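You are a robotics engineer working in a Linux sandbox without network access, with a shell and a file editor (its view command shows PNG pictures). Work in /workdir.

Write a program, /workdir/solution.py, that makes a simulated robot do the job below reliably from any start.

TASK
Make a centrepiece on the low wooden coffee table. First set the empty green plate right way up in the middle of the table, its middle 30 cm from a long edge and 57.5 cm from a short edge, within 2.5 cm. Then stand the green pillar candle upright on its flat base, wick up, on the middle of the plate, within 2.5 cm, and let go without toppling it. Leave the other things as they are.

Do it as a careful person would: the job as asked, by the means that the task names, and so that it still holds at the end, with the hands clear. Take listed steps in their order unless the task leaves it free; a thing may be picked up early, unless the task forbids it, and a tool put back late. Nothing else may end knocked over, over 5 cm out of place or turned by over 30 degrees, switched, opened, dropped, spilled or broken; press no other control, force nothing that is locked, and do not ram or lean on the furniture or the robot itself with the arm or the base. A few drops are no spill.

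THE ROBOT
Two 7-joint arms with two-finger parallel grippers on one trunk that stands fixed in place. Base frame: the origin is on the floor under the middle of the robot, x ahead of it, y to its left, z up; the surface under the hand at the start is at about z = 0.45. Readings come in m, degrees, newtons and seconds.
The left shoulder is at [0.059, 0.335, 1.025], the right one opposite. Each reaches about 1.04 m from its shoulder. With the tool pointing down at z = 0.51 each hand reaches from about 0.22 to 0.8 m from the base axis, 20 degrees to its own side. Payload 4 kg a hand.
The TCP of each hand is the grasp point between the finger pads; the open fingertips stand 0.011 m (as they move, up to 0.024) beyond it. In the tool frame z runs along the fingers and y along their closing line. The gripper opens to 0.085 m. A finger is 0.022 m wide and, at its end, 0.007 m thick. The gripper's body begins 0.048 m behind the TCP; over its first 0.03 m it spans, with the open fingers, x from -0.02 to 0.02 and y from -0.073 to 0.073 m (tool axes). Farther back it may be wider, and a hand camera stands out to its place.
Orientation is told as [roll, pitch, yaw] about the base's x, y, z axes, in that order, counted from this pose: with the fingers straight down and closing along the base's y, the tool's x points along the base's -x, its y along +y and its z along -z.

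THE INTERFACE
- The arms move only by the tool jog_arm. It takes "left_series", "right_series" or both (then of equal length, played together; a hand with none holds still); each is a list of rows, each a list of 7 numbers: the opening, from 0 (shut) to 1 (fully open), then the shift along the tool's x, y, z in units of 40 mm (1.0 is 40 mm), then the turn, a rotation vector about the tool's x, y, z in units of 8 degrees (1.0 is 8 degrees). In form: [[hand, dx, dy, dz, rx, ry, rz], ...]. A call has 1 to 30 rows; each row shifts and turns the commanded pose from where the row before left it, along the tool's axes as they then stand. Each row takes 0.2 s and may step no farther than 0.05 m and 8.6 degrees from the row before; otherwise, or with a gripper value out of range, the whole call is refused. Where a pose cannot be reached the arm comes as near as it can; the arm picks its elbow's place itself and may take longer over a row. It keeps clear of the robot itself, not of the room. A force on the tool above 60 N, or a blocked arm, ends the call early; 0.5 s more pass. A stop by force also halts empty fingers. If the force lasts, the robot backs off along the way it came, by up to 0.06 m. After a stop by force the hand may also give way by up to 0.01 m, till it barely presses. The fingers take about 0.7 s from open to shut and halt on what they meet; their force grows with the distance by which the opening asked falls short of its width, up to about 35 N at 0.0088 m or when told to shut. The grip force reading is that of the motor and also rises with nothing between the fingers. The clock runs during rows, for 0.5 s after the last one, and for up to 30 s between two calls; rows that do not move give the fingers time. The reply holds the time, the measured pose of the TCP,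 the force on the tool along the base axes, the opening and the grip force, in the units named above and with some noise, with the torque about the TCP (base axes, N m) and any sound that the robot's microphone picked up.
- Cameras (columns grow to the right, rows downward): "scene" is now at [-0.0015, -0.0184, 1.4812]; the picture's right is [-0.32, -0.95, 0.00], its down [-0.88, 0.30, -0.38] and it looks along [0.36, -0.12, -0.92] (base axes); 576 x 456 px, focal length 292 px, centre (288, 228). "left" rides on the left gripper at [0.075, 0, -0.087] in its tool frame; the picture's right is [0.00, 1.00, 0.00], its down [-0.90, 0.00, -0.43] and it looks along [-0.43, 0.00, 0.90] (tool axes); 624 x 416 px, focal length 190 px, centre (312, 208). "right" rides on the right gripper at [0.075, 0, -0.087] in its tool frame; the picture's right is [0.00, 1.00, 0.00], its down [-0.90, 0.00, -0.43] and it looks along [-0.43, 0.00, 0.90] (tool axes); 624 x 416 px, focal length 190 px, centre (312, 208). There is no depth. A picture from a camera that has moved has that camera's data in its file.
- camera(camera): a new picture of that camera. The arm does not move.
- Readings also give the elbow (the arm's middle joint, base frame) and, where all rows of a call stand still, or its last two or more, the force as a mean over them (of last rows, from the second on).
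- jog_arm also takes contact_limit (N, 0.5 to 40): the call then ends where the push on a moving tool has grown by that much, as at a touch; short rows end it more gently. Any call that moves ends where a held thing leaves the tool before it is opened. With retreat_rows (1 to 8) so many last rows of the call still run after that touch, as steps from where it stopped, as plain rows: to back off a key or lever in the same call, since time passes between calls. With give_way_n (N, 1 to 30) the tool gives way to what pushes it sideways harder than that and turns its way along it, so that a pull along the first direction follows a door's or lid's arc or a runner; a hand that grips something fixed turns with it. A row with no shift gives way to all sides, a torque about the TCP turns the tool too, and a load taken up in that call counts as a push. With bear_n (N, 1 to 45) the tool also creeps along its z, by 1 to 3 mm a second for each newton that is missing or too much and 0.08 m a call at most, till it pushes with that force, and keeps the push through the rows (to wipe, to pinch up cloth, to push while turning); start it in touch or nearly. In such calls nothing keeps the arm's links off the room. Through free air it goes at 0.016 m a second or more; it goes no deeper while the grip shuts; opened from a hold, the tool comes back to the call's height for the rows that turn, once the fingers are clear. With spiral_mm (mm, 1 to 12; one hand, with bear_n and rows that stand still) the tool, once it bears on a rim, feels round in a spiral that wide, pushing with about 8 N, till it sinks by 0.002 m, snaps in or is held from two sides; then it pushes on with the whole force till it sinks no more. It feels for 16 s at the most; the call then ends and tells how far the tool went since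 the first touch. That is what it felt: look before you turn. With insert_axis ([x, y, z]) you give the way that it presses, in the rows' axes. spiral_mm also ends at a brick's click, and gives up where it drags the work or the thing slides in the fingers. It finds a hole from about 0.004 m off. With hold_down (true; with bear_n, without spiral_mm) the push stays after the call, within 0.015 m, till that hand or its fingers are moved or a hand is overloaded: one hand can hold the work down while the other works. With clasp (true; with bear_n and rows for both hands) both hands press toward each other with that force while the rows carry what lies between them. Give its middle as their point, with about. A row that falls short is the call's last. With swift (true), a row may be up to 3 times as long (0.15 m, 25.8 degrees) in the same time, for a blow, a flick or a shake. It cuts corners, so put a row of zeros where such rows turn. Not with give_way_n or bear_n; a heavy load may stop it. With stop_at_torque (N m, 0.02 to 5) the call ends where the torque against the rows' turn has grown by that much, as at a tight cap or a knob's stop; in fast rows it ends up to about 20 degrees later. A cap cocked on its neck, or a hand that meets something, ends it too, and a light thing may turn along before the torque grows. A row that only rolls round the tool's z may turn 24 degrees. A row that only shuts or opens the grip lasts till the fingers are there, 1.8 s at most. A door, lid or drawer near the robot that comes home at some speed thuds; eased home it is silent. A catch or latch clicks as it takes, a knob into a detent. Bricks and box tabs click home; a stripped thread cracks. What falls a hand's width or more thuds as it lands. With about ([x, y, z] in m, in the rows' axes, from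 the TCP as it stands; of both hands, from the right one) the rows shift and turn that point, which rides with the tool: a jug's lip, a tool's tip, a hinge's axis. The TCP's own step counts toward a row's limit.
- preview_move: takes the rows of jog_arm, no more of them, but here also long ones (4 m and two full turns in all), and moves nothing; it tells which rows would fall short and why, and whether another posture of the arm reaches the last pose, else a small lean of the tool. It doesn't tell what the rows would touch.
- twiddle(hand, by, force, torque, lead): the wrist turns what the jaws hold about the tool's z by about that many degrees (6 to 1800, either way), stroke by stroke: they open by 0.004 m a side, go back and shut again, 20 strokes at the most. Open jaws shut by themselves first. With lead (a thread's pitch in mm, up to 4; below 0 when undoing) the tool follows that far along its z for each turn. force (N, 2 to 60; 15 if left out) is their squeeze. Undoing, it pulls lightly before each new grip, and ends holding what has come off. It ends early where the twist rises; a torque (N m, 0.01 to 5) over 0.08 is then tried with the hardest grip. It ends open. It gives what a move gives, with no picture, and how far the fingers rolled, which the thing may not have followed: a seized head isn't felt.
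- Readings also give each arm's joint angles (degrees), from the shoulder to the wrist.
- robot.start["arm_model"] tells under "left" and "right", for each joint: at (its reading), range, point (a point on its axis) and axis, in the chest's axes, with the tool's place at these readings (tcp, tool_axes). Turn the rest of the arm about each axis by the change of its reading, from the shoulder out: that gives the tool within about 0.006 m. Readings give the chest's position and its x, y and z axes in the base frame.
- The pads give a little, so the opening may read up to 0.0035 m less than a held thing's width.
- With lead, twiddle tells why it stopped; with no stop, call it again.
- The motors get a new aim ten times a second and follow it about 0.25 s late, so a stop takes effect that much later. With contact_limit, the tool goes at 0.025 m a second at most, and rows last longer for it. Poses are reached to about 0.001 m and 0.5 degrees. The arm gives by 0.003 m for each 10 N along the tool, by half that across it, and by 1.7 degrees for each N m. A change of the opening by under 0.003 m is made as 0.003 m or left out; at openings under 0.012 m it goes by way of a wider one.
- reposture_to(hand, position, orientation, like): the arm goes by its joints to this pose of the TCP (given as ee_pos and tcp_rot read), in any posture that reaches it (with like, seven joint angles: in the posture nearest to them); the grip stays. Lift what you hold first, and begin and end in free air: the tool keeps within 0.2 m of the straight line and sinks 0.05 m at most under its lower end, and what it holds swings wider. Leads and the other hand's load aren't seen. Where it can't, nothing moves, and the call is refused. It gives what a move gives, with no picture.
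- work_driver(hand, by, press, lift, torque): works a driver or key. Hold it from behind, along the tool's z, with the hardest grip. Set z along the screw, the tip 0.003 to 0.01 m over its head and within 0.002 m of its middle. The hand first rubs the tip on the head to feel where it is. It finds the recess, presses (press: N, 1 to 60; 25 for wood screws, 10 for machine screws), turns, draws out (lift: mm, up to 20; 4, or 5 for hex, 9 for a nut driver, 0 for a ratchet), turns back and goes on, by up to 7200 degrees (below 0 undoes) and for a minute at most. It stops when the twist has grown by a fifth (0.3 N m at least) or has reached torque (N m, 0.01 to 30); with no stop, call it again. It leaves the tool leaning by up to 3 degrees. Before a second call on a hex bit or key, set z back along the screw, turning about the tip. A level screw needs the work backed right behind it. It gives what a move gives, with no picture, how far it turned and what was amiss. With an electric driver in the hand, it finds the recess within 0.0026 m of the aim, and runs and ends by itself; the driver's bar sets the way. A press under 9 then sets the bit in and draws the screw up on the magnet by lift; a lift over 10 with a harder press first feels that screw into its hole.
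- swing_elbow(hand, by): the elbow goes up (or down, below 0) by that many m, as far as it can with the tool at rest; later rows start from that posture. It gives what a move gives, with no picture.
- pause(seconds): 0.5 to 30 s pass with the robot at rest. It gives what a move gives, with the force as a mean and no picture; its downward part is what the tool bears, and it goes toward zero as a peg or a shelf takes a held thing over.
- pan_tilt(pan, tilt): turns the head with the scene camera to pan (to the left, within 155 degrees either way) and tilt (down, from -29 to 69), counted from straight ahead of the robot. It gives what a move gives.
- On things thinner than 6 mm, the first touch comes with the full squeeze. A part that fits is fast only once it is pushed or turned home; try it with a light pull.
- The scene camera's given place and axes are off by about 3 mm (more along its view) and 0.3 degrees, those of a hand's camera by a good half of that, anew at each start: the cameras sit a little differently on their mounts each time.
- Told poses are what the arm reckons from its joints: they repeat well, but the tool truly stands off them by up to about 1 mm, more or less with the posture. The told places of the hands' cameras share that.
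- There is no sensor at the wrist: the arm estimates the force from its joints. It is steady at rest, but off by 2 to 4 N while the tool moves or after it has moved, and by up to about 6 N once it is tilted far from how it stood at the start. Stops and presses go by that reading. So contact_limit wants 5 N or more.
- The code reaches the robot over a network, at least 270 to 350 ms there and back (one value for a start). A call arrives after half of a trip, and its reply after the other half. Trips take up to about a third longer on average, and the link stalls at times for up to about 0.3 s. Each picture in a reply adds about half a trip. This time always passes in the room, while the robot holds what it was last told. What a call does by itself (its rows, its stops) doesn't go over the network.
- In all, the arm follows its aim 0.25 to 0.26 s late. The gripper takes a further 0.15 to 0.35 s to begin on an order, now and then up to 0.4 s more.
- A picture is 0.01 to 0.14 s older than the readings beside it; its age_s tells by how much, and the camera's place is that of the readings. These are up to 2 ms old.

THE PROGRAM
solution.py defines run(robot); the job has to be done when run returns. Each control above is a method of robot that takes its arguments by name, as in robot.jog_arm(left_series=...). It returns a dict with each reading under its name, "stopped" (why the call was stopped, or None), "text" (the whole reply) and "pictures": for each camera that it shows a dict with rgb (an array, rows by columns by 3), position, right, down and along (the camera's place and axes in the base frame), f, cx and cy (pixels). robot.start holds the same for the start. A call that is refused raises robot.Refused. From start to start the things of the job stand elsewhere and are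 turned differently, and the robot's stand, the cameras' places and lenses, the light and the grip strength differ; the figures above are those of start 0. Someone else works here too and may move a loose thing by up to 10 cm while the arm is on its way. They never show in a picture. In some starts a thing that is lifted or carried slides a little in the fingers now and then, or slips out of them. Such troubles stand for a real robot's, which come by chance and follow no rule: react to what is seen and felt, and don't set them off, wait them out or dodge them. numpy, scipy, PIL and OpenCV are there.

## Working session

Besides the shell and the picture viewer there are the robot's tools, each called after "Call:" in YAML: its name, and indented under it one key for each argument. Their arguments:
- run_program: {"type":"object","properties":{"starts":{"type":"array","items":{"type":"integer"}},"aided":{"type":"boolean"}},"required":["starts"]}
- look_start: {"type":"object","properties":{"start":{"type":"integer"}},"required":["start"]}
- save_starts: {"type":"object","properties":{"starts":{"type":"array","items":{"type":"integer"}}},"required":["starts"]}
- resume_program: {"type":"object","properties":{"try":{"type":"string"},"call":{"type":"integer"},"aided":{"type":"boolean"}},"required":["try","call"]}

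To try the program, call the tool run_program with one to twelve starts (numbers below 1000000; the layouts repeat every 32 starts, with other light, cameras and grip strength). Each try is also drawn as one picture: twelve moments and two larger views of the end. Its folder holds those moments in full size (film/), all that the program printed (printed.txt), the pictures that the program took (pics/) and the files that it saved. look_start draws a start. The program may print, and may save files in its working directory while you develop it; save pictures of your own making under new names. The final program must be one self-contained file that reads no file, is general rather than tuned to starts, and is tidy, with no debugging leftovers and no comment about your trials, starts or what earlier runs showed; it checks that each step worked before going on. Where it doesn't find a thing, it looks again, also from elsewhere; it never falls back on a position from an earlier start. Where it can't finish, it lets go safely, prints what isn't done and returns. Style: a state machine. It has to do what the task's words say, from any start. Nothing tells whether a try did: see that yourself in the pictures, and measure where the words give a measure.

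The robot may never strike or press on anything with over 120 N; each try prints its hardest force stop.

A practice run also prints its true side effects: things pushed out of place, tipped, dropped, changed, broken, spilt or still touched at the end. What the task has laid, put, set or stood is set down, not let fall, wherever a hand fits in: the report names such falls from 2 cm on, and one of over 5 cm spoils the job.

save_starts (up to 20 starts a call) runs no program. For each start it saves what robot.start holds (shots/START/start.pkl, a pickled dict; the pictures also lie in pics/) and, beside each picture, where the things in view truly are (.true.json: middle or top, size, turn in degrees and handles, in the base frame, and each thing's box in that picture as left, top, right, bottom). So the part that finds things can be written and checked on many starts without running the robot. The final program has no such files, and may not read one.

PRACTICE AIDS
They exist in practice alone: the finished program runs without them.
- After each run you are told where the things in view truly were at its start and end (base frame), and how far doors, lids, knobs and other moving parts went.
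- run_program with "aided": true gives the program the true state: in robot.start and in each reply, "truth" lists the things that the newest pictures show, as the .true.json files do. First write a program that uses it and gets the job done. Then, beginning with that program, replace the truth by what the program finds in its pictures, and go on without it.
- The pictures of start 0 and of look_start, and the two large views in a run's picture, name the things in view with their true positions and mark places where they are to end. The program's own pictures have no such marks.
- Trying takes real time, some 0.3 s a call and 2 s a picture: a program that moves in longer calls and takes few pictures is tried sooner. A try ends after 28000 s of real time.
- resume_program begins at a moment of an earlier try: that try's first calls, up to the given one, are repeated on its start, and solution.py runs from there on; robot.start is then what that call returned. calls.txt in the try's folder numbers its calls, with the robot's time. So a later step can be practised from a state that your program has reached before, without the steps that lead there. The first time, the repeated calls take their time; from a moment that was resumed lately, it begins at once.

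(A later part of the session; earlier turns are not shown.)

```bash
cd /workdir && cat parts/p6_plan.py parts/p7_strategy.py
```

```text
# ---------------------------------------------------------------- ways to take a thing and to set it down

@dataclass(frozen=True)
class Grip:
    """A way to take a thing from where it rests; played backward, it sets the thing down there."""
    style: int         # grips of one style hold the thing alike
    gap: float         # the opening with which the hand comes
    hover: np.ndarray  # from here the hand looks at the thing
    near: np.ndarray
    grasp: np.ndarray  # here the fingers shut
    lifted: np.ndarray
    held: Thing        # the lifted thing, in the tool's axes
    strain: float = 0.0
    cradle: float = 0.0  # if given, the thing is lifted loosely in this opening, and only then squeezed

    @property
    def high(self):
        return shifted(self.hover, max(0.06, TABLE_Z + 0.27 - self.hover[2, 3]) * UP)

    @cached_property
    def way(self):
        """Poses from high above to the lifted thing."""
        stops = (self.high, self.hover, self.near, self.grasp, self.lifted)
        return np.concatenate([stops[:1]] + [poses_between(a, b, count)
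                                             for (a, b), count in zip(itertools.pairwise(stops), (3, 3, 2, 2))])

    def moved(self, motion):
        return replace(self, **{stop: motion @ getattr(self, stop) for stop in ("hover", "near", "grasp", "lifted")})

    def way_out(self, tool):
        """The poses through which a hand backs away that lets go in this pose."""
        grip = self.moved(tool @ np.linalg.inv(self.grasp))
        return [grip.near, grip.hover, grip.high]


def candle_grips(candle):
    """Across the upper part, the hand leaning toward the wick, with its camera on that side."""
    lying = abs(candle.axis[2]) < 0.7
    for lean, spin in itertools.product((0, 10, 20, 30, 40), (-20, 0, 20) if lying else range(0, 360, 15)):
        side = axes_about(candle.axis, UP if lying else heading(0)) @ heading(spin)
        back = np.cos(np.radians(lean)) * side + np.sin(np.radians(lean)) * candle.axis
        short = max(-0.002, dot(CANDLE_RADIUS * side + 0.04 * candle.axis, back) - 0.043)  # spares the palm the top's edge
        grasp = make_pose(candle.centre + 0.02 * candle.axis + short * back, axes_about(-back, candle.axis))
        yield Grip(lean, FULL_GAP, shifted(grasp, 0.08 * back + 0.04 * UP), shifted(grasp, 0.05 * back), grasp,
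                   shifted(grasp, 0.02 * UP), candle.moved(np.linalg.inv(grasp)), lying * abs(spin) / 40 + (40 - lean) / 60)


def plate_grips(plate):
    """By the rim. Near the table the hand comes more steeply than it then holds the plate, and levels as it lifts.

    A leaning plate is cradled until then, since a squeeze would lever it down on what it leans on;
    it creeps outward meanwhile, so the fingers go deeper.
    """
    slope, flat = np.radians(15.5), plate.axis[2] > 0.995
    approaches = [(14.5, 0.026)] if flat else [(0, 0.034), (15, 0.04), (25, 0.046), (35, 0.052), (42, 0.056), (48, 0.06)]
    over, deeper = (0.0015, 0) if flat else (0.007, 0.012)
    for spin, camera_side, (steeper, gap) in itertools.product(range(0, 360, 15 if flat else 6), (1, -1), approaches):
        out = axes_about(plate.axis, heading(0) if abs(plate.axis[0]) < 0.8 else UP) @ heading(spin)
        axes = axes_about(-np.cos(slope) * out - np.sin(slope) * plate.axis, camera_side * np.cross(plate.axis, out))
        holding, away = make_pose(plate.centre + 0.092 * out + 0.0088 * plate.axis, axes), unit(out * [1, 1, 0])
        grasp, (centres, radii) = pitched(holding, steeper, 0.011), hand_balls(gap)
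        clearing = max(0, over - over_table(placed(grasp, centres), radii))
        grasp = shifted(grasp, clearing * UP - deeper * away)
        room = 0.01 if flat else (plate.distance(placed(grasp, centres)) - radii).min()
        if clearing < gap / 2 and room > 0.002:
            upward = max(0, np.arcsin(holding[2, 2]))
            rise = max(0.038, 0.012 + 2 * PLATE_RADIUS * np.sin(upward)) * UP - (deeper + 0.04 * upward) * away
            yield Grip(camera_side, gap, shifted(grasp, 0.08 * away + 0.06 * UP), shifted(grasp, (0.035 + deeper) * away),
                       grasp, shifted(pitched(holding, np.degrees(upward), 0), rise), plate.moved(np.linalg.inv(holding)),
                       strain=steeper / 20 + shortfall(room, 0.01, 0), cradle=0 if flat else 0.7 * gap)


def pitched(tool, degrees, ahead):
    """The tool pointing more steeply down, turned about a point so far ahead of it."""
    axes = turn(unit(np.cross(UP, tool[:3, 2])), degrees) @ tool[:3, :3]
    return make_pose(tool[:3, 3] + ahead * (tool[:3, 2] - axes[:, 2]), axes)


def shortfall(value, wanted, least):
    """The cost of having less than is wanted; without end below the least."""
    return np.where(value < least, np.inf, 3 * np.clip(1 - value / wanted, 0, None) ** 2)


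@dataclass(frozen=True)
class Hold:
    """A hand with the thing lifted, and what getting there costs."""
    hand: str
    grip: Grip
    first_joints: np.ndarray
    joints: np.ndarray
    cost: float

    def resembles(self, other):
        return self.hand == other.hand and np.abs(self.joints - other.joints).max() < 0.5


@dataclass(frozen=True)
class Plan:
    thing: Thing
    hold: Hold
    carry: np.ndarray
    put: Grip
    target: Thing
    grips_cost: float
    cost: float


class Planner:
    """Chooses hand, posture, grip and path for moving one thing, with room to spare and low over the table."""
    CARRY_STEPS = 16
    POSTURES = np.radians([[pan, 45, swivel, 90, roll, bend, spin] for pan, swivel in ((-25, -30), (0, 0), (25, 30))
                           for roll, bend in ((-90, 60), (0, 60), (90, 60), (-60, -60), (60, -60))
                           for spin in (-120, 0, 120)])

    def __init__(self, rig, homes, space, thing):
        self.rig, self.homes, self.space, self.thing = rig, homes, space, thing
        self.random = np.random.default_rng()
        ways = heading(np.arange(0, 360, 15))
        self.escape = ways[space.room(thing.surface() + 0.02 * UP + 0.03 * ways[:, None], 0).argmax()]

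    def free_grips(self, thing):
        """The grips that leave the hand room, each with its cost."""
        found = []
        for grip in thing.grips():
            centres, radii = hand_balls(grip.gap)
            centres = placed(grip.way[:-2], centres)
            cost = grip.strain + shortfall(self.space.room(centres, radii).min(), 0.04, 0.004)
            wrist = placed(grip.way, np.array([[0, 0, -Arm.TOOL_TO_WRIST]]))
            if cost < np.inf and over_table(centres, radii).min() > -0.001 and trunk_distance(wrist).min() > 0.07:
                found.append((grip, cost))
        return found

    def posture_cost(self, hand, joints, swinging=False):
        """The cost of passing through postures (paths, steps, joints): joints near their ends, links near anything."""
        arm, idle = self.rig.arms[hand], self.rig.balls(OTHER[hand])
        cost = shortfall(arm.freedom(joints).min(axis=-1), 30, 7)
        open_paths = cost < np.inf
        centres, radii = arm.balls(joints[open_paths], FULL_GAP)
        big, idle_big = radii > (0.015 if swinging else 0.04), idle[1] > 0.015
        centres, radii = centres[..., big, :], radii[big]
        links = slice(None) if swinging else slice(len(Arm.LINK_RADII))
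        room = np.minimum(self.space.arm_room(centres[..., links, :], radii[links]),
                          over_table(centres[..., links, :], radii[links]) - 0.08 * swinging)
        apart = cdist(centres.reshape(-1, 3), idle[0][idle_big]) - idle[1][idle_big]
        apart = (np.minimum(apart.min(axis=1).reshape(centres.shape[:-1]), trunk_distance(centres)) - radii).min(axis=-1)
        cost[open_paths] += shortfall(np.minimum(room, apart).min(axis=-1), 0.08, 0.02)
        return cost

    def follow(self, hand, joints, paths):
        """The postures along tool paths (paths, steps, 4, 4), and their cost."""
        trail, worst = [], 0
        for goals in np.swapaxes(paths, 0, 1):
            joints, miss = self.rig.arms[hand].solve(joints, goals, 3)
            trail.append(joints)
            worst = np.maximum(worst, miss)
        trail = np.stack(trail, axis=1)
        travel = np.abs(np.diff(trail, axis=1)).max(axis=-1)
        straight = np.degrees(np.abs(trail[..., 5])).min(axis=-1)  # a straight wrist has to spin to turn the tool
        cost = self.posture_cost(hand, trail) + 0.1 * travel.sum(axis=-1) + shortfall(straight, 30, 0) / 2
        return trail, np.where((worst < 0.003) & (travel.max(axis=-1) < 0.6), cost, np.inf)

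    def swing_cost(self, hand, start, end):
        line = np.linspace(start, end, 10, axis=1)
        return self.posture_cost(hand, line, swinging=True) / 2 + 0.15 * np.abs(end - start).max(axis=-1)

    def holds(self):
        """The ways in which a hand can lift the thing."""
        grips, found = self.free_grips(self.thing), []
        for hand in HANDS if grips else ():
            arm = self.rig.arms[hand]
            which = np.repeat(np.arange(len(grips)), len(self.POSTURES))
            ways = np.array([grip.way for grip, _ in grips])[which]
            joints, miss = arm.solve(np.tile(self.POSTURES, (len(grips), 1)), ways[:, 0], 14)
            joints = (joints + np.pi) % (2 * np.pi) - np.pi
            _, distinct = np.unique(np.column_stack([which, (joints / 0.7).round()]), axis=0, return_index=True)
            keep = distinct[(miss[distinct] < 0.002) & (arm.freedom(joints[distinct]) > 7)]
            trail, cost = self.follow(hand, joints[keep], ways[keep])
            cost += self.swing_cost(hand, self.rig.joints(hand), joints[keep])
            found += [Hold(hand, grips[each][0], path[0], path[-1], grips[each][1] + extra)
                      for each, path, extra in zip(which[keep], trail, cost) if extra < np.inf]
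        return found

    def carry(self, hold, put):
        """One of the many paths from a lifted pose to another, before it is raised over what is in the way."""
        start, end, centre = hold.grip.lifted, put.lifted, hold.grip.held.centre
        rotation, dip = Rotation.from_matrix(end[:3, :3] @ start[:3, :3].T).as_rotvec(), 0
        if norm(rotation) > 2.2:
            rotation -= self.random.choice([0, 2 * np.pi], p=[0.6, 0.4]) * unit(rotation)
            dip = self.random.choice([0, 1.0, 1.3])  # lets a thing hang under the hand while it is turned over
        share = np.linspace(0, 1, self.CARRY_STEPS)[:, None]
        lead, bow = self.random.choice([-1, 0, 0, 1]) * share * (1 - share), np.sin(np.pi * share)
        axes = Rotation.from_rotvec((share - lead) * rotation).as_matrix() @ start[:3, :3]
        axes = Rotation.from_rotvec(dip * bow * np.cross(UP, axes[..., 2])).as_matrix() @ axes
        first, last = placed(start, centre)[0] + self.random.choice([0, 0.02, 0.04]) * self.escape, placed(end, centre)[0]
        detour = self.random.choice([0, 0, 0.06, 0.12]) * heading(self.random.uniform(0, 360))
        middle = first + (share + lead) * (last - first) + bow * detour
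        return np.concatenate([[start], make_pose(middle - axes @ centre, axes)])

    def raised(self, paths, held):
        """The paths lifted just over what is in the way, and their cost: how easily and how badly the load may fall."""
        centres, radii = hand_balls(self.thing.HELD_GAP)
        load = np.array([each.surface() for each in held])
        radii = np.concatenate([radii, np.zeros(load.shape[1])])
        balls = np.concatenate([placed(paths, centres), placed(paths, load[:, None])], axis=2)
        margin = np.clip(self.space.room(balls[:, [0, -1]], radii).min(axis=1, keepdims=True) - 0.004, 0.004, 0.025)
        lift = self.space.lift(balls, radii, np.broadcast_to(margin, paths.shape[:2]))
        lift = ndimage.maximum_filter1d(lift, 3, axis=1)
        steps = np.arange(lift.shape[1])
        lift = (lift[:, None] - 0.02 * np.abs(steps - steps[:, None])).max(axis=-1)
        load = balls[:, :, len(centres):]
        middle, fall = load.mean(axis=2), over_table(load, 0) + lift
        brink = -self.space.table.beyond_edge(middle).max(axis=1)
        length = norm(np.diff(middle, axis=1)).sum(axis=1)
        lever = np.abs(dot(np.cross(middle - paths[..., :3, 3], UP), paths[..., :3, 1])).max(axis=1)  # pivots it in the pads
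        cost = 12 * (fall.max(axis=1) + fall.mean(axis=1)) + shortfall(brink, 0.15, -1) + 80 * np.maximum(lever - 0.04, 0)
        return shifted(paths, lift[..., None] * UP), cost + length

    def best_plan(self, holds, target):
        """Tries pairs of a hold and a way to set the thing down, then more paths for the best pairs; None if all fail."""
        puts = [(hand, put, cost) for put, cost in self.free_grips(target) for hand in HANDS if self.within_reach(hand, put)]
        pairs = [(hold, put, hold.cost + cost) for hand, put, cost in puts for hold in holds
                 if (hand, put.style) == (hold.hand, hold.grip.style)]
        if not pairs:
            return None
        costs = np.array([cost for *_, cost in pairs])
        order = np.argsort(costs - 1.5 * self.random.gumbel(size=len(costs)))
        plans = self.plans([pairs[each] for each in np.resize(order, 700)], target)
        plans += self.plans([(plan.hold, plan.put, plan.grips_cost) for plan in plans[:8]] * 25, target)
        return min(plans, key=lambda plan: plan.cost, default=None)

    def within_reach(self, hand, grip):
        arm = self.rig.arms[hand]
        return norm(placed(grip.grasp, np.array([0, 0, -arm.TOOL_TO_WRIST]))[0] - arm.shoulder) < arm.span

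    def plans(self, pairs, target):
        found = []
        for hand in HANDS:
            own = [pair for pair in pairs if pair[0].hand == hand]
            if not own:
                continue
            carries, cost = self.raised(np.array([self.carry(hold, put) for hold, put, *_ in own]),
                                        [hold.grip.held for hold, *_ in own])
            paths = np.concatenate([carries, [put.way[::-1] for _, put, *_ in own]], axis=1)
            trail, arm_cost = self.follow(hand, np.array([hold.joints for hold, *_ in own]), paths)
            cost += arm_cost + self.swing_cost(hand, trail[:, -1], self.homes[hand])
            found += [Plan(self.thing, hold, carry, put, target, first, first + rest)
                      for (hold, put, first), carry, rest in zip(own, carries, cost) if rest < np.inf]
        return sorted(found, key=lambda plan: plan.cost)


class Strategy:
    """Chooses the next move by planning the whole rest of the job."""
    UNFINISHED = 50

    def __init__(self, rig, homes, table, heights, failed):
        self.rig, self.homes, self.table, self.heights, self.failed = rig, homes, table, heights, failed

    def planner(self, thing, other):
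        return Planner(self.rig, self.homes, Space(self.table, self.heights, other), thing)

    def holds(self, planner):
        return [replace(hold, cost=hold.cost + 2 * sum(map(hold.resembles, self.failed))) for hold in planner.holds()]

    def parking_places(self, thing, other):
        """Places where a thing can stand out of the way for a while, the handiest first."""
        middle = self.table.middle
        spots = self.table.point(*np.meshgrid(*(np.arange(-half, half, 0.025) for half in TABLE_HALF))).reshape(-1, 3)
        plate = np.append(other.centre[:2], TABLE_Z) if isinstance(other, Plate) else middle
        room = np.min([Space(self.table, self.heights, other).distance(spots + 0.02 * UP),
                       segment_distance(spots, plate, middle + 1e-6) - PLATE_RADIUS,
                       -self.table.beyond_edge(spots) - 0.02], axis=0) - thing.TOP[0]
        cost = shortfall(room, 0.1, 0.03) + 2 * (norm(spots - thing.centre) + norm(spots - middle))
        for _ in range(14):
            if cost.min() < np.inf:
                spot = spots[cost.argmin()]
                cost[norm(spots - spot) < 0.07] = np.inf
                yield at_rest(type(thing)(spot, UP), None)

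    def next_plan(self, plate, candle):
        for asides in (1, 2):
            cost, plan = self.course(plate, candle, asides)
            if cost < self.UNFINISHED:
                break
        return plan

    def course(self, plate, candle, asides):
        """The cost of finishing the job with at most so many moves aside, and the first plan for it."""
        middle = plate_goal(self.table)
        touching = candle.gap_to(plate) < 0.008
        laden = touching and dot(candle.centre - plate.centre, plate.axis) * plate.axis[2] > 0
        plate_set = plate.apart(middle) < 0.013
        choices = [(self.UNFINISHED * (2 - plate_set), None)]
        if plate_set or not laden and candle.gap_to(middle) > 0.025:
            planner = self.planner(candle, plate) if plate_set else self.planner(plate, candle)
            plan = planner.best_plan(self.holds(planner), candle_goal(plate) if plate_set else middle)
            if plan is not None:
                choices.append((plan.cost + (0 if plate_set else self.course(middle, candle, asides)[0]), plan))
        for thing, other, free in ((candle, plate, laden or not touching), (plate, candle, not laden and not plate_set)):
            if asides and free and min(cost for cost, _ in choices) >= self.UNFINISHED:
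                choices += self.courses_aside(thing, other, asides)
        return min(choices, key=lambda choice: choice[0])

    def courses_aside(self, thing, other, asides):
        planner = self.planner(thing, other)
        holds = self.holds(planner)
        plans = filter(None, (planner.best_plan(holds, place) for place in self.parking_places(thing, other)))
        for plan in itertools.islice(plans, 5 - asides):
            after = (plan.target, other) if isinstance(thing, Plate) else (other, plan.target)
            yield plan.cost + self.course(*after, asides - 1)[0], plan
```

Call:
run_program:
  starts: [6,38,70,102]
  aided: true

```text
start 6: the program ran to its end; ended at 315 s after 198 calls; force stops 0; side effects: none; picture: runs/027_start6/film.png
truly, at the start (base frame, m): side plate middle [0.658, -0.048, 0.495], turned 93.0 degrees; coffee table top top [0.513, -0.124, 0.45], turned -45.0 degrees; pillar candle middle [0.73, -0.028, 0.482], turned -38.0 degrees
truly, at the end (base frame, m): side plate middle [0.512, -0.13, 0.461], turned 50.0 degrees; coffee table top top [0.513, -0.124, 0.45], turned -45.0 degrees; pillar candle middle [0.512, -0.127, 0.515], turned -15.0 degrees; lever nutcracker lever middle [0.212, -0.395, 0.62], turned to 0.0 degrees (shut 0.0, open 75.0)
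truly, parts that move: lever nutcracker lever turns from 0 (shut) to 75 (open) degrees: 0 at the start, 0 to 0 on the way, 0 at the end; television remote power key slides from 0 (shut) to 3 (open) mm: -0 at the start, -0 to -0 on the way, -0 at the end; television remote channel key slides from 0 (shut) to 3 (open) mm: -0 at the start, -0 to -0 on the way, -0 at the end
Rp Rc [CARRY: candle has slipped out of fingers.] Lc <The centrepiece is made.>

start 38: the program ran to its end; ended at 248 s after 155 calls; force stops 0; side effects: none; picture: runs/027_start38/film.png
truly, at the start (base frame, m): side plate middle [0.658, -0.048, 0.495], turned 93.0 degrees; coffee table top top [0.513, -0.124, 0.45], turned -45.0 degrees; pillar candle middle [0.73, -0.028, 0.482], turned -38.0 degrees
truly, at the end (base frame, m): side plate middle [0.513, -0.128, 0.461], turned 59.0 degrees; coffee table top top [0.513, -0.124, 0.45], turned -45.0 degrees; pillar candle middle [0.513, -0.128, 0.515], turned -179.0 degrees; lever nutcracker lever middle [0.212, -0.395, 0.62], turned to 0.0 degrees (shut 0.0, open 75.0)
truly, parts that move: lever nutcracker lever turns from 0 (shut) to 75 (open) degrees: 0 at the start, 0 to 0 on the way, 0 at the end; television remote channel key slides from 0 (shut) to 3 (open) mm: -0 at the start, -0 to -0 on the way, -0 at the end
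Rp Rc <The centrepiece is made.>

start 70: the program ran to its end; ended at 249 s after 154 calls; force stops 0; side effects: none; picture: runs/027_start70/film.png
truly, at the start (base frame, m): side plate middle [0.658, -0.048, 0.495], turned 93.0 degrees; coffee table top top [0.513, -0.124, 0.45], turned -45.0 degrees; pillar candle middle [0.73, -0.028, 0.482], turned -38.0 degrees
truly, at the end (base frame, m): side plate middle [0.512, -0.119, 0.461], turned 45.0 degrees; coffee table top top [0.513, -0.124, 0.45], turned -45.0 degrees; pillar candle middle [0.513, -0.117, 0.515], turned -180.0 degrees; lever nutcracker lever middle [0.212, -0.395, 0.62], turned to 0.0 degrees (shut 0.0, open 75.0)
truly, parts that move: lever nutcracker lever turns from 0 (shut) to 75 (open) degrees: 0 at the start, 0 to 0 on the way, 0 at the end; television remote power key slides from 0 (shut) to 3 (open) mm: -0 at the start, -0 to -0 on the way, -0 at the end; television remote channel key slides from 0 (shut) to 3 (open) mm: -0 at the start, -0 to -0 on the way, -0 at the end
Rp Rc <The centrepiece is made.>

start 102: the program ran to its end; ended at 247 s after 155 calls; force stops 0; side effects: none; picture: runs/027_start102/film.png
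truly, at the start (base frame, m): side plate middle [0.658, -0.048, 0.495], turned 93.0 degrees; coffee table top top [0.513, -0.124, 0.45], turned -45.0 degrees; pillar candle middle [0.73, -0.028, 0.482], turned -38.0 degrees
truly, at the end (base frame, m): side plate middle [0.518, -0.132, 0.461], turned 66.0 degrees; coffee table top top [0.513, -0.124, 0.45], turned -45.0 degrees; pillar candle middle [0.517, -0.134, 0.515], turned -180.0 degrees; lever nutcracker lever middle [0.212, -0.395, 0.62], turned to 0.0 degrees (shut 0.0, open 75.0)
truly, parts that move: lever nutcracker lever turns from 0 (shut) to 75 (open) degrees: 0 at the start, 0 to 0 on the way, 0 at the end; television remote channel key slides from 0 (shut) to 3 (open) mm: -0 at the start, -0 to -0 on the way, -0 at the end; television remote power key slides from 0 (shut) to 3 (open) mm: -0 at the start, -0 to -0 on the way, -0 at the end
Rp Rc <The centrepiece is made.>
```

```bash
cd /workdir && for s in 6 38 70 102; do echo "== $s"; cat runs/027_start$s/dev.txt | cut -c1-170; done
```

```text
== 6
  survey 32s p err [-1, 1, 3] t159/158 c err [-1, 2, 1] t90/90
The right hand moves the plate to [ 0.51  -0.123  0.461].
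    -1 pick az79/el30 put az75/el30 cost 5.0/9.7 fall 0.081
  held p err [-1, 3, 2] t152/148 moved [-29, 0, 4] 0deg sect [101, 10] gap 0.0043 F28
  held p err [-2, 2, 2] t121/121 moved [-7, 0, -1] 5deg sect [102, 12] gap 0.0043 F28
  held p err [0, 3, 6] t80/80 moved [-1, 0, -4] 0deg sect [98, 11] gap 0.0043 F28
  held p err [0, 1, 0] t64/65 moved [3, 0, 4] 0deg sect [101, 11] gap 0.0043 F28
  held p err [-1, 6, 1] t5/5 moved [4, 0, 5] 0deg sect [105, 12] gap 0.0043 F27
  survey 139s p err [0, 2, 0] t0/0 c err [-2, 2, 1] t90/90
The right hand moves the candle to [ 0.512 -0.128  0.515].
    40 pick az52/el50 put az90/el40 cost 0.6/2.3 fall 0.044
  wick 0.88
  held c err [3, 3, -2] t90/90 moved [-3, 0, 5] 0deg sect [9, 31] gap 0.0635 F31
    [jog_arm stopped: stopped in row 8 (right hand): the held thing left the tool; the commanded pose is now the]
Setback in CARRY: the candle has slipped out of the fingers.
  survey 219s p err [0, 2, 0] t0/0 c err [-2, 1, 1] t90/90
The left hand moves the candle to [ 0.512 -0.128  0.515].
    40 pick az34/el50 put az-120/el40 cost 0.6/2.4 fall 0.046
  wick 0.76
  held c err [0, -1, -1] t90/90 moved [-1, 0, 2] 0deg sect [7, 27] gap 0.0635 F31
  held c err [0, 0, 0] t72/72 moved [0, 0, 1] 0deg sect [8, 28] gap 0.0635 F31
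  held c err [-1, -1, 0] t48/48 moved [0, 0, -1] 0deg sect [7, 27] gap 0.0635 F31
  held c err [-1, -1, 0] t24/24 moved [-1, 0, 0] 0deg sect [7, 28] gap 0.0635 F30
  held c err [0, 0, 0] t0/0 moved [0, 0, 1] 0deg sect [7, 29] gap 0.0635 F31
  held c err [0, -1, 0] t0/0 moved [0, 0, 0] 0deg sect [7, 28] gap 0.0635 F30
  survey 313s p err [0, 3, 0] t0/0 c err [-1, 1, 0] t0/0
The centrepiece is made.
== 38
  survey 34s p err [0, 0, 0] t159/158 c err [-2, 3, 1] t90/90
The right hand moves the plate to [ 0.511 -0.122  0.461].
    1 pick az79/el24 put az75/el30 cost 5.5/10.1 fall 0.091
  held p err [0, 3, 0] t153/150 moved [28, 0, 9] 0deg sect [104, 11] gap 0.0044 F35
  held p err [-1, 3, 0] t120/120 moved [2, 0, -1] 2deg sect [104, 12] gap 0.0044 F35
  held p err [0, 6, 6] t79/79 moved [-3, 0, -3] 0deg sect [100, 11] gap 0.0044 F35
  held p err [1, 1, -3] t63/63 moved [-8, 0, 9] 0deg sect [107, 13] gap 0.0044 F35
  held p err [-1, 5, 1] t2/2 moved [-4, 0, 1] 0deg sect [107, 13] gap 0.0044 F35
  survey 147s p err [0, 2, 0] t0/0 c err [-2, 2, 1] t90/90
The right hand moves the candle to [ 0.513 -0.126  0.515].
    40 pick az52/el50 put az75/el40 cost 0.6/2.3 fall 0.043
  wick 0.50
  held c err [2, 2, -1] t90/90 moved [0, 0, 4] 0deg sect [9, 28] gap 0.0636 F38
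  held c err [2, 1, -2] t76/77 moved [3, 0, 3] 6deg sect [11, 29] gap 0.0636 F37
  held c err [3, 1, -3] t55/56 moved [-2, 0, 1] 0deg sect [10, 31] gap 0.0636 F38
  held c err [1, 1, -3] t29/29 moved [-1, 0, -1] 0deg sect [9, 31] gap 0.0636 F38
  held c err [0, 1, -4] t6/5 moved [0, 0, -1] 0deg sect [9, 30] gap 0.0636 F38
  held c err [1, 1, -3] t0/1 moved [1, 0, 1] 0deg sect [10, 30] gap 0.0636 F38
  survey 247s p err [0, 1, 0] t0/0 c err [-1, 0, 0] t0/0
The centrepiece is made.
== 70
  survey 37s p err [-2, -1, 2] t158/158 c err [-2, 1, 1] t90/90
The right hand moves the plate to [ 0.51  -0.123  0.461].
    -1 pick az73/el27 put az75/el30 cost 5.1/9.6 fall 0.096
  held p err [0, -2, 6] t152/146 moved [-32, 0, 8] 0deg sect [105, 11] gap 0.0043 F21
  held p err [-1, 5, 5] t128/126 moved [-8, 0, 4] 3deg sect [111, 14] gap 0.0043 F22
  held p err [-1, -4, 8] t86/87 moved [4, 0, -10] 0deg sect [100, 11] gap 0.004 F22
  held p err [0, 1, 1] t60/62 moved [-1, 0, 10] 0deg sect [109, 13] gap 0.004 F22
  held p err [-2, -4, 7] t3/6 moved [3, 0, -6] 0deg sect [103, 12] gap 0.0043 F22
  survey 144s p err [-1, 0, 0] t0/0 c err [-3, 1, 1] t90/90
The right hand moves the candle to [ 0.511 -0.119  0.515].
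    30 pick az52/el60 put az75/el30 cost 0.5/2.5 fall 0.045
  wick 0.49
  held c err [0, -1, -1] t90/90 moved [-1, 0, 1] 0deg sect [5, 25] gap 0.064 F25
  held c err [0, 0, 0] t81/82 moved [0, 0, 0] 0deg sect [5, 25] gap 0.064 F25
  held c err [2, 1, -2] t59/60 moved [-1, 0, 1] 0deg sect [5, 26] gap 0.064 F25
  held c err [0, -1, -2] t31/31 moved [0, 0, -1] 0deg sect [4, 26] gap 0.064 F25
  held c err [0, -1, -1] t0/1 moved [0, 0, -1] 0deg sect [4, 25] gap 0.064 F25
  held c err [-1, -1, -1] t0/0 moved [0, 0, 1] 0deg sect [4, 25] gap 0.064 F24
  survey 247s p err [-1, 0, 0] t0/0 c err [-1, -1, 0] t0/0
The centrepiece is made.
== 102
  survey 34s p err [-1, -2, 1] t159/158 c err [-3, 0, 1] t90/90
The right hand moves the plate to [ 0.511 -0.123  0.461].
    1 pick az79/el24 put az90/el30 cost 5.2/9.9 fall 0.099
  held p err [-2, 4, 1] t153/149 moved [31, 0, 9] 0deg sect [106, 11] gap 0.0043 F20
  held p err [-5, 3, 2] t124/125 moved [4, 0, -2] 0deg sect [105, 11] gap 0.0043 F20
  held p err [-1, 6, -7] t82/85 moved [-4, 0, 8] 0deg sect [111, 13] gap 0.0043 F20
  held p err [-1, 1, -3] t59/62 moved [-4, 0, -4] 0deg sect [105, 12] gap 0.0043 F20
  held p err [-7, 8, -1] t0/4 moved [-5, 0, 5] 0deg sect [109, 13] gap 0.0043 F20
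  survey 145s p err [-1, -1, 0] t0/0 c err [-2, -1, 1] t90/90
The right hand moves the candle to [ 0.517 -0.133  0.515].
    40 pick az52/el50 put az75/el40 cost 0.7/2.4 fall 0.045
  wick 0.59
  held c err [0, 0, -1] t90/90 moved [-1, 0, 5] 0deg sect [9, 29] gap 0.0637 F33
  held c err [0, 0, -2] t81/81 moved [0, 0, 0] 0deg sect [9, 29] gap 0.0637 F34
  held c err [0, 1, -1] t59/59 moved [-1, 0, 0] 0deg sect [9, 29] gap 0.0637 F34
  held c err [1, 1, -1] t31/31 moved [0, 0, 0] 0deg sect [9, 29] gap 0.0637 F33
  held c err [0, 1, -2] t0/0 moved [0, 0, 1] 0deg sect [9, 30] gap 0.0637 F34
  held c err [0, 1, -2] t0/0 moved [0, 0, 0] 0deg sect [9, 30] gap 0.0637 F34
  survey 245s p err [-1, -1, 0] t0/0 c err [-1, -1, 0] t0/0
The centrepiece is made.
```

View /workdir/runs/027_start38/film.png

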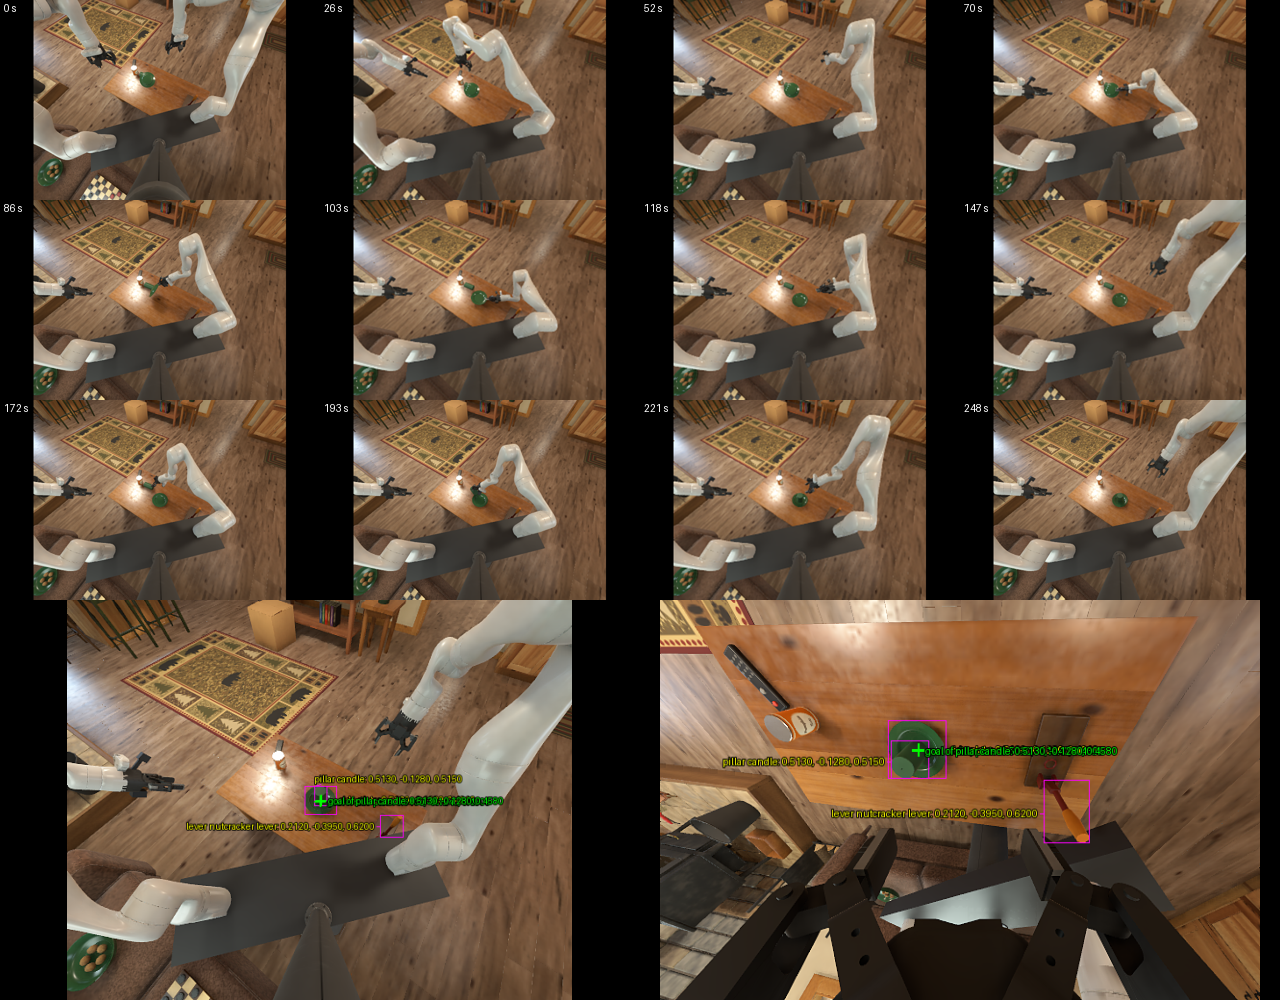

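Call:
run_program:
  starts: [83,84,86,88,89,90,91,92,93,94,65,71]
  aided: true

```text
start 83: the program ran to its end; ended at 738 s after 424 calls; force stops 0; side effects: none; picture: runs/028_start83/film.png
truly, at the start (base frame, m): side plate middle [0.455, 0.038, 0.461], turned -149.0 degrees; coffee table top top [0.477, -0.159, 0.45], turned -45.0 degrees; pillar candle middle [0.637, -0.083, 0.483], turned -46.0 degrees
truly, at the end (base frame, m): side plate middle [0.48, -0.158, 0.461], turned -149.0 degrees; coffee table top top [0.477, -0.159, 0.45], turned -45.0 degrees; pillar candle middle [0.477, -0.159, 0.515], turned 141.0 degrees; lever nutcracker lever middle [0.176, -0.431, 0.62], turned to 0.0 degrees (shut 0.0, open 75.0)
truly, parts that move: lever nutcracker lever turns from 0 (shut) to 75 (open) degrees: 0 at the start, 0 to 0 on the way, 0 at the end; television remote power key slides from 0 (shut) to 3 (open) mm: -0 at the start, -0 to -0 on the way, -0 at the end; television remote channel key slides from 0 (shut) to 3 (open) mm: -0 at the start, -0 to -0 on the way, -0 at the end
Rc [GRASP: candle does not sit well in fingers.] Rc [GRASP: candle does not sit well in fingers.] Rc Lp [REACH: left hand did not arrive (out of reach).] Lp [GRASP: left hand did not arrive (stopped in row 1 (left hand): force on tool ] Rp Rc [REACH: candle is no longer where it was.] Rc <The centrepiece is made.>

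start 84: the program ran to its end; ended at 580 s after 347 calls; force stops 0; side effects: none; picture: runs/028_start84/film.png
truly, at the start (base frame, m): side plate middle [0.433, -0.034, 0.461], turned -45.0 degrees; coffee table top top [0.477, -0.159, 0.45], turned -45.0 degrees; pillar candle middle [0.533, -0.187, 0.483], turned -46.0 degrees
truly, at the end (base frame, m): side plate middle [0.477, -0.155, 0.461], turned -45.0 degrees; coffee table top top [0.477, -0.159, 0.45], turned -45.0 degrees; pillar candle middle [0.478, -0.154, 0.515], turned 102.0 degrees; lever nutcracker lever middle [0.176, -0.431, 0.62], turned to 0.0 degrees (shut 0.0, open 75.0)
truly, parts that move: lever nutcracker lever turns from 0 (shut) to 75 (open) degrees: 0 at the start, 0 to 0 on the way, 0 at the end; television remote power key slides from 0 (shut) to 3 (open) mm: -0 at the start, -0 to -0 on the way, -0 at the end; television remote channel key slides from 0 (shut) to 3 (open) mm: -0 at the start, -0 to -0 on the way, -0 at the end
Rc [CARRY: candle has slipped out of fingers.] Rc [GRASP: candle does not sit well in fingers.] Rc Lp Lc [REACH: candle is no longer where it was.] Rc <The centrepiece is made.>

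start 86: the program ran to its end; ended at 348 s after 220 calls; force stops 0; side effects: none; picture: runs/028_start86/film.png
truly, at the start (base frame, m): side plate middle [0.638, 0.182, 0.461], turned -6.0 degrees; coffee table top top [0.513, -0.124, 0.45], turned -45.0 degrees; pillar candle middle [0.655, -0.065, 0.483], turned -46.0 degrees
truly, at the end (base frame, m): side plate middle [0.509, -0.124, 0.461], turned -6.0 degrees; coffee table top top [0.513, -0.124, 0.45], turned -45.0 degrees; pillar candle middle [0.508, -0.124, 0.515], turned 157.0 degrees; lever nutcracker lever middle [0.212, -0.395, 0.62], turned to 0.0 degrees (shut 0.0, open 75.0)
truly, parts that move: lever nutcracker lever turns from 0 (shut) to 75 (open) degrees: 0 at the start, 0 to 0 on the way, 0 at the end; television remote power key slides from 0 (shut) to 3 (open) mm: -0 at the start, -0 to -0 on the way, -0 at the end; television remote channel key slides from 0 (shut) to 3 (open) mm: -0 at the start, -0 to -0 on the way, -0 at the end
Rc Rp Rc <The centrepiece is made.>

start 88: the program ran to its end; ended at 293 s after 194 calls; force stops 0; side effects: none; picture: runs/028_start88/film.png
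truly, at the start (base frame, m): side plate middle [0.769, 0.201, 0.461], turned -115.0 degrees; coffee table top top [0.548, -0.159, 0.45], turned -45.0 degrees; pillar candle middle [0.754, -0.032, 0.483], turned -46.0 degrees
truly, at the end (base frame, m): side plate middle [0.55, -0.162, 0.461], turned -55.0 degrees; coffee table top top [0.548, -0.159, 0.45], turned -45.0 degrees; pillar candle middle [0.55, -0.16, 0.515], turned -139.0 degrees; lever nutcracker lever middle [0.247, -0.431, 0.62], turned to 0.0 degrees (shut 0.0, open 75.0)
truly, parts that move: lever nutcracker lever turns from 0 (shut) to 75 (open) degrees: 0 at the start, 0 to 0 on the way, 0 at the end; television remote power key slides from 0 (shut) to 3 (open) mm: -0 at the start, -0 to -0 on the way, -0 at the end; television remote channel key slides from 0 (shut) to 3 (open) mm: -0 at the start, -0 to -0 on the way, -0 at the end
Rp [REACH: plate is no longer where it was.] Rp Rc <The centrepiece is made.>

start 89: the program ran to its end; ended at 236 s after 152 calls; force stops 0; side effects: none; picture: runs/028_start89/film.png
truly, at the start (base frame, m): side plate middle [0.582, 0.049, 0.461], turned 5.0 degrees; coffee table top top [0.513, -0.124, 0.45], turned -45.0 degrees; pillar candle middle [0.771, 0.05, 0.483], turned -46.0 degrees
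truly, at the end (base frame, m): side plate middle [0.515, -0.119, 0.461], turned -10.0 degrees; coffee table top top [0.513, -0.124, 0.45], turned -45.0 degrees; pillar candle middle [0.516, -0.12, 0.515], turned -159.0 degrees; lever nutcracker lever middle [0.212, -0.395, 0.62], turned to 0.0 degrees (shut 0.0, open 75.0)
truly, parts that move: lever nutcracker lever turns from 0 (shut) to 75 (open) degrees: 0 at the start, 0 to 0 on the way, 0 at the end; television remote power key slides from 0 (shut) to 3 (open) mm: -0 at the start, -0 to -0 on the way, -0 at the end; television remote channel key slides from 0 (shut) to 3 (open) mm: -0 at the start, -0 to -0 on the way, -0 at the end
Lp Rc <The centrepiece is made.>

start 90: the program ran to its end; ended at 366 s after 218 calls; force stops 0; side effects: none; picture: runs/028_start90/film.png
truly, at the start (base frame, m): side plate middle [0.61, 0.096, 0.461], turned -175.0 degrees; coffee table top top [0.548, -0.159, 0.45], turned -45.0 degrees; pillar candle middle [0.701, -0.082, 0.483], turned -46.0 degrees
truly, at the end (base frame, m): side plate middle [0.549, -0.163, 0.461], turned -175.0 degrees; coffee table top top [0.548, -0.159, 0.45], turned -45.0 degrees; pillar candle middle [0.549, -0.163, 0.515], turned 105.0 degrees; lever nutcracker lever middle [0.247, -0.431, 0.62], turned to 0.0 degrees (shut 0.0, open 75.0)
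truly, parts that move: lever nutcracker lever turns from 0 (shut) to 75 (open) degrees: 0 at the start, 0 to 0 on the way, 0 at the end; television remote power key slides from 0 (shut) to 3 (open) mm: -0 at the start, -0 to -0 on the way, -0 at the end; television remote channel key slides from 0 (shut) to 3 (open) mm: -0 at the start, -0 to -0 on the way, -0 at the end
Rc Rp Rc <The centrepiece is made.>

start 91: the program ran to its end; ended at 626 s after 360 calls; force stops 0; side effects: none; picture: runs/028_start91/film.png
truly, at the start (base frame, m): side plate middle [0.483, 0.074, 0.461], turned -13.0 degrees; coffee table top top [0.513, -0.124, 0.45], turned -45.0 degrees; pillar candle middle [0.625, 0.044, 0.483], turned -46.0 degrees
truly, at the end (base frame, m): side plate middle [0.513, -0.123, 0.461], turned -16.0 degrees; coffee table top top [0.513, -0.124, 0.45], turned -45.0 degrees; pillar candle middle [0.515, -0.124, 0.515], turned -118.0 degrees; lever nutcracker lever middle [0.212, -0.395, 0.62], turned to 0.0 degrees (shut 0.0, open 75.0)
truly, parts that move: lever nutcracker lever turns from 0 (shut) to 75 (open) degrees: 0 at the start, 0 to 0 on the way, 0 at the end; television remote channel key slides from 0 (shut) to 3 (open) mm: -0 at the start, -0 to -0 on the way, -0 at the end; television remote power key slides from 0 (shut) to 3 (open) mm: -0 at the start, -0 to -0 on the way, -0 at the end
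Rc [CARRY: candle has slipped out of fingers.] Rc [GRASP: candle does not sit well in fingers.] Rc [CARRY: candle has slipped out of fingers.] Rc Lp Lc <The centrepiece is made.>

start 92: the program ran to its end; ended at 308 s after 214 calls; force stops 0; side effects: none; picture: runs/028_start92/film.png
truly, at the start (base frame, m): side plate middle [0.458, -0.033, 0.461], turned 84.0 degrees; coffee table top top [0.513, -0.124, 0.45], turned -45.0 degrees; pillar candle middle [0.722, -0.053, 0.483], turned -46.0 degrees
truly, at the end (base frame, m): side plate middle [0.514, -0.12, 0.461], turned 83.0 degrees; coffee table top top [0.513, -0.124, 0.45], turned -45.0 degrees; pillar candle middle [0.513, -0.123, 0.515], turned -143.0 degrees; lever nutcracker lever middle [0.212, -0.395, 0.62], turned to 0.0 degrees (shut 0.0, open 75.0)
truly, parts that move: lever nutcracker lever turns from 0 (shut) to 75 (open) degrees: 0 at the start, 0 to 0 on the way, 0 at the end; television remote channel key slides from 0 (shut) to 3 (open) mm: -0 at the start, -0 to -0 on the way, -0 at the end; television remote power key slides from 0 (shut) to 3 (open) mm: -0 at the start, -0 to -0 on the way, -0 at the end
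Lp Rc Lc <The centrepiece is made.>

start 93: the program ran to its end; ended at 452 s after 267 calls; force stops 0; side effects: none; picture: runs/028_start93/film.png
truly, at the start (base frame, m): side plate middle [0.557, -0.181, 0.461], turned 96.0 degrees; coffee table top top [0.477, -0.159, 0.45], turned -45.0 degrees; pillar candle middle [0.596, -0.139, 0.498], turned -48.0 degrees
truly, at the end (base frame, m): side plate middle [0.479, -0.158, 0.461], turned 98.0 degrees; coffee table top top [0.477, -0.159, 0.45], turned -45.0 degrees; pillar candle middle [0.479, -0.158, 0.515], turned -165.0 degrees; lever nutcracker lever middle [0.176, -0.431, 0.62], turned to 0.0 degrees (shut 0.0, open 75.0)
truly, parts that move: lever nutcracker lever turns from 0 (shut) to 75 (open) degrees: 0 at the start, 0 to 0 on the way, 0 at the end; television remote channel key slides from 0 (shut) to 3 (open) mm: -0 at the start, -0 to -0 on the way, -0 at the end; television remote power key slides from 0 (shut) to 3 (open) mm: -0 at the start, -0 to -0 on the way, -0 at the end
Rc [GRASP: candle does not sit well in fingers.] Rc Rp Lc <The centrepiece is made.>

start 94: the program ran to its end; ended at 228 s after 149 calls; force stops 0; side effects: none; picture: runs/028_start94/film.png
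truly, at the start (base frame, m): side plate middle [0.627, 0.136, 0.461], turned -32.0 degrees; coffee table top top [0.513, -0.124, 0.45], turned -45.0 degrees; pillar candle middle [0.752, 0.031, 0.483], turned -46.0 degrees
truly, at the end (base frame, m): side plate middle [0.513, -0.128, 0.461], turned -31.0 degrees; coffee table top top [0.513, -0.124, 0.45], turned -45.0 degrees; pillar candle middle [0.512, -0.128, 0.515], turned 0.0 degrees; lever nutcracker lever middle [0.212, -0.395, 0.62], turned to 0.0 degrees (shut 0.0, open 75.0)
truly, parts that move: lever nutcracker lever turns from 0 (shut) to 75 (open) degrees: 0 at the start, 0 to 0 on the way, 0 at the end; television remote channel key slides from 0 (shut) to 3 (open) mm: -0 at the start, -0 to -0 on the way, -0 at the end
Rp Lc <The centrepiece is made.>

start 65: the program ran to its end; ended at 336 s after 217 calls; force stops 0; side effects: none; picture: runs/028_start65/film.png
truly, at the start (base frame, m): side plate middle [0.59, -0.224, 0.461], turned -44.0 degrees; coffee table top top [0.548, -0.159, 0.45], turned -45.0 degrees; pillar candle middle [0.616, -0.191, 0.496], turned -46.0 degrees
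truly, at the end (base frame, m): side plate middle [0.549, -0.158, 0.461], turned -28.0 degrees; coffee table top top [0.548, -0.159, 0.45], turned -45.0 degrees; pillar candle middle [0.547, -0.161, 0.515], turned -165.0 degrees; lever nutcracker lever middle [0.247, -0.431, 0.62], turned to 0.0 degrees (shut 0.0, open 75.0)
truly, parts that move: lever nutcracker lever turns from 0 (shut) to 75 (open) degrees: 0 at the start, 0 to 0 on the way, 0 at the end; television remote channel key slides from 0 (shut) to 3 (open) mm: -0 at the start, -0 to -0 on the way, -0 at the end; television remote power key slides from 0 (shut) to 3 (open) mm: -0 at the start, -0 to -0 on the way, -0 at the end
Rc Rp Lc <The centrepiece is made.>

start 71: the program ran to its end; ended at 224 s after 150 calls; force stops 0; side effects: none; picture: runs/028_start71/film.png
truly, at the start (base frame, m): side plate middle [0.554, 0.11, 0.461], turned 156.0 degrees; coffee table top top [0.7, -0.175, 0.45], turned 0.0 degrees; pillar candle middle [0.76, 0.089, 0.483], turned -1.0 degrees
truly, at the end (base frame, m): side plate middle [0.702, -0.177, 0.461], turned 126.0 degrees; coffee table top top [0.7, -0.175, 0.45], turned 0.0 degrees; pillar candle middle [0.698, -0.181, 0.515], turned -177.0 degrees; lever nutcracker lever middle [0.679, -0.58, 0.62], turned to 0.0 degrees (shut 0.0, open 75.0)
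truly, parts that move: lever nutcracker lever turns from 0 (shut) to 75 (open) degrees: 0 at the start, 0 to 0 on the way, 0 at the end; television remote channel key slides from 0 (shut) to 3 (open) mm: -0 at the start, -0 to -0 on the way, -0 at the end
Rp Rc <The centrepiece is made.>
```

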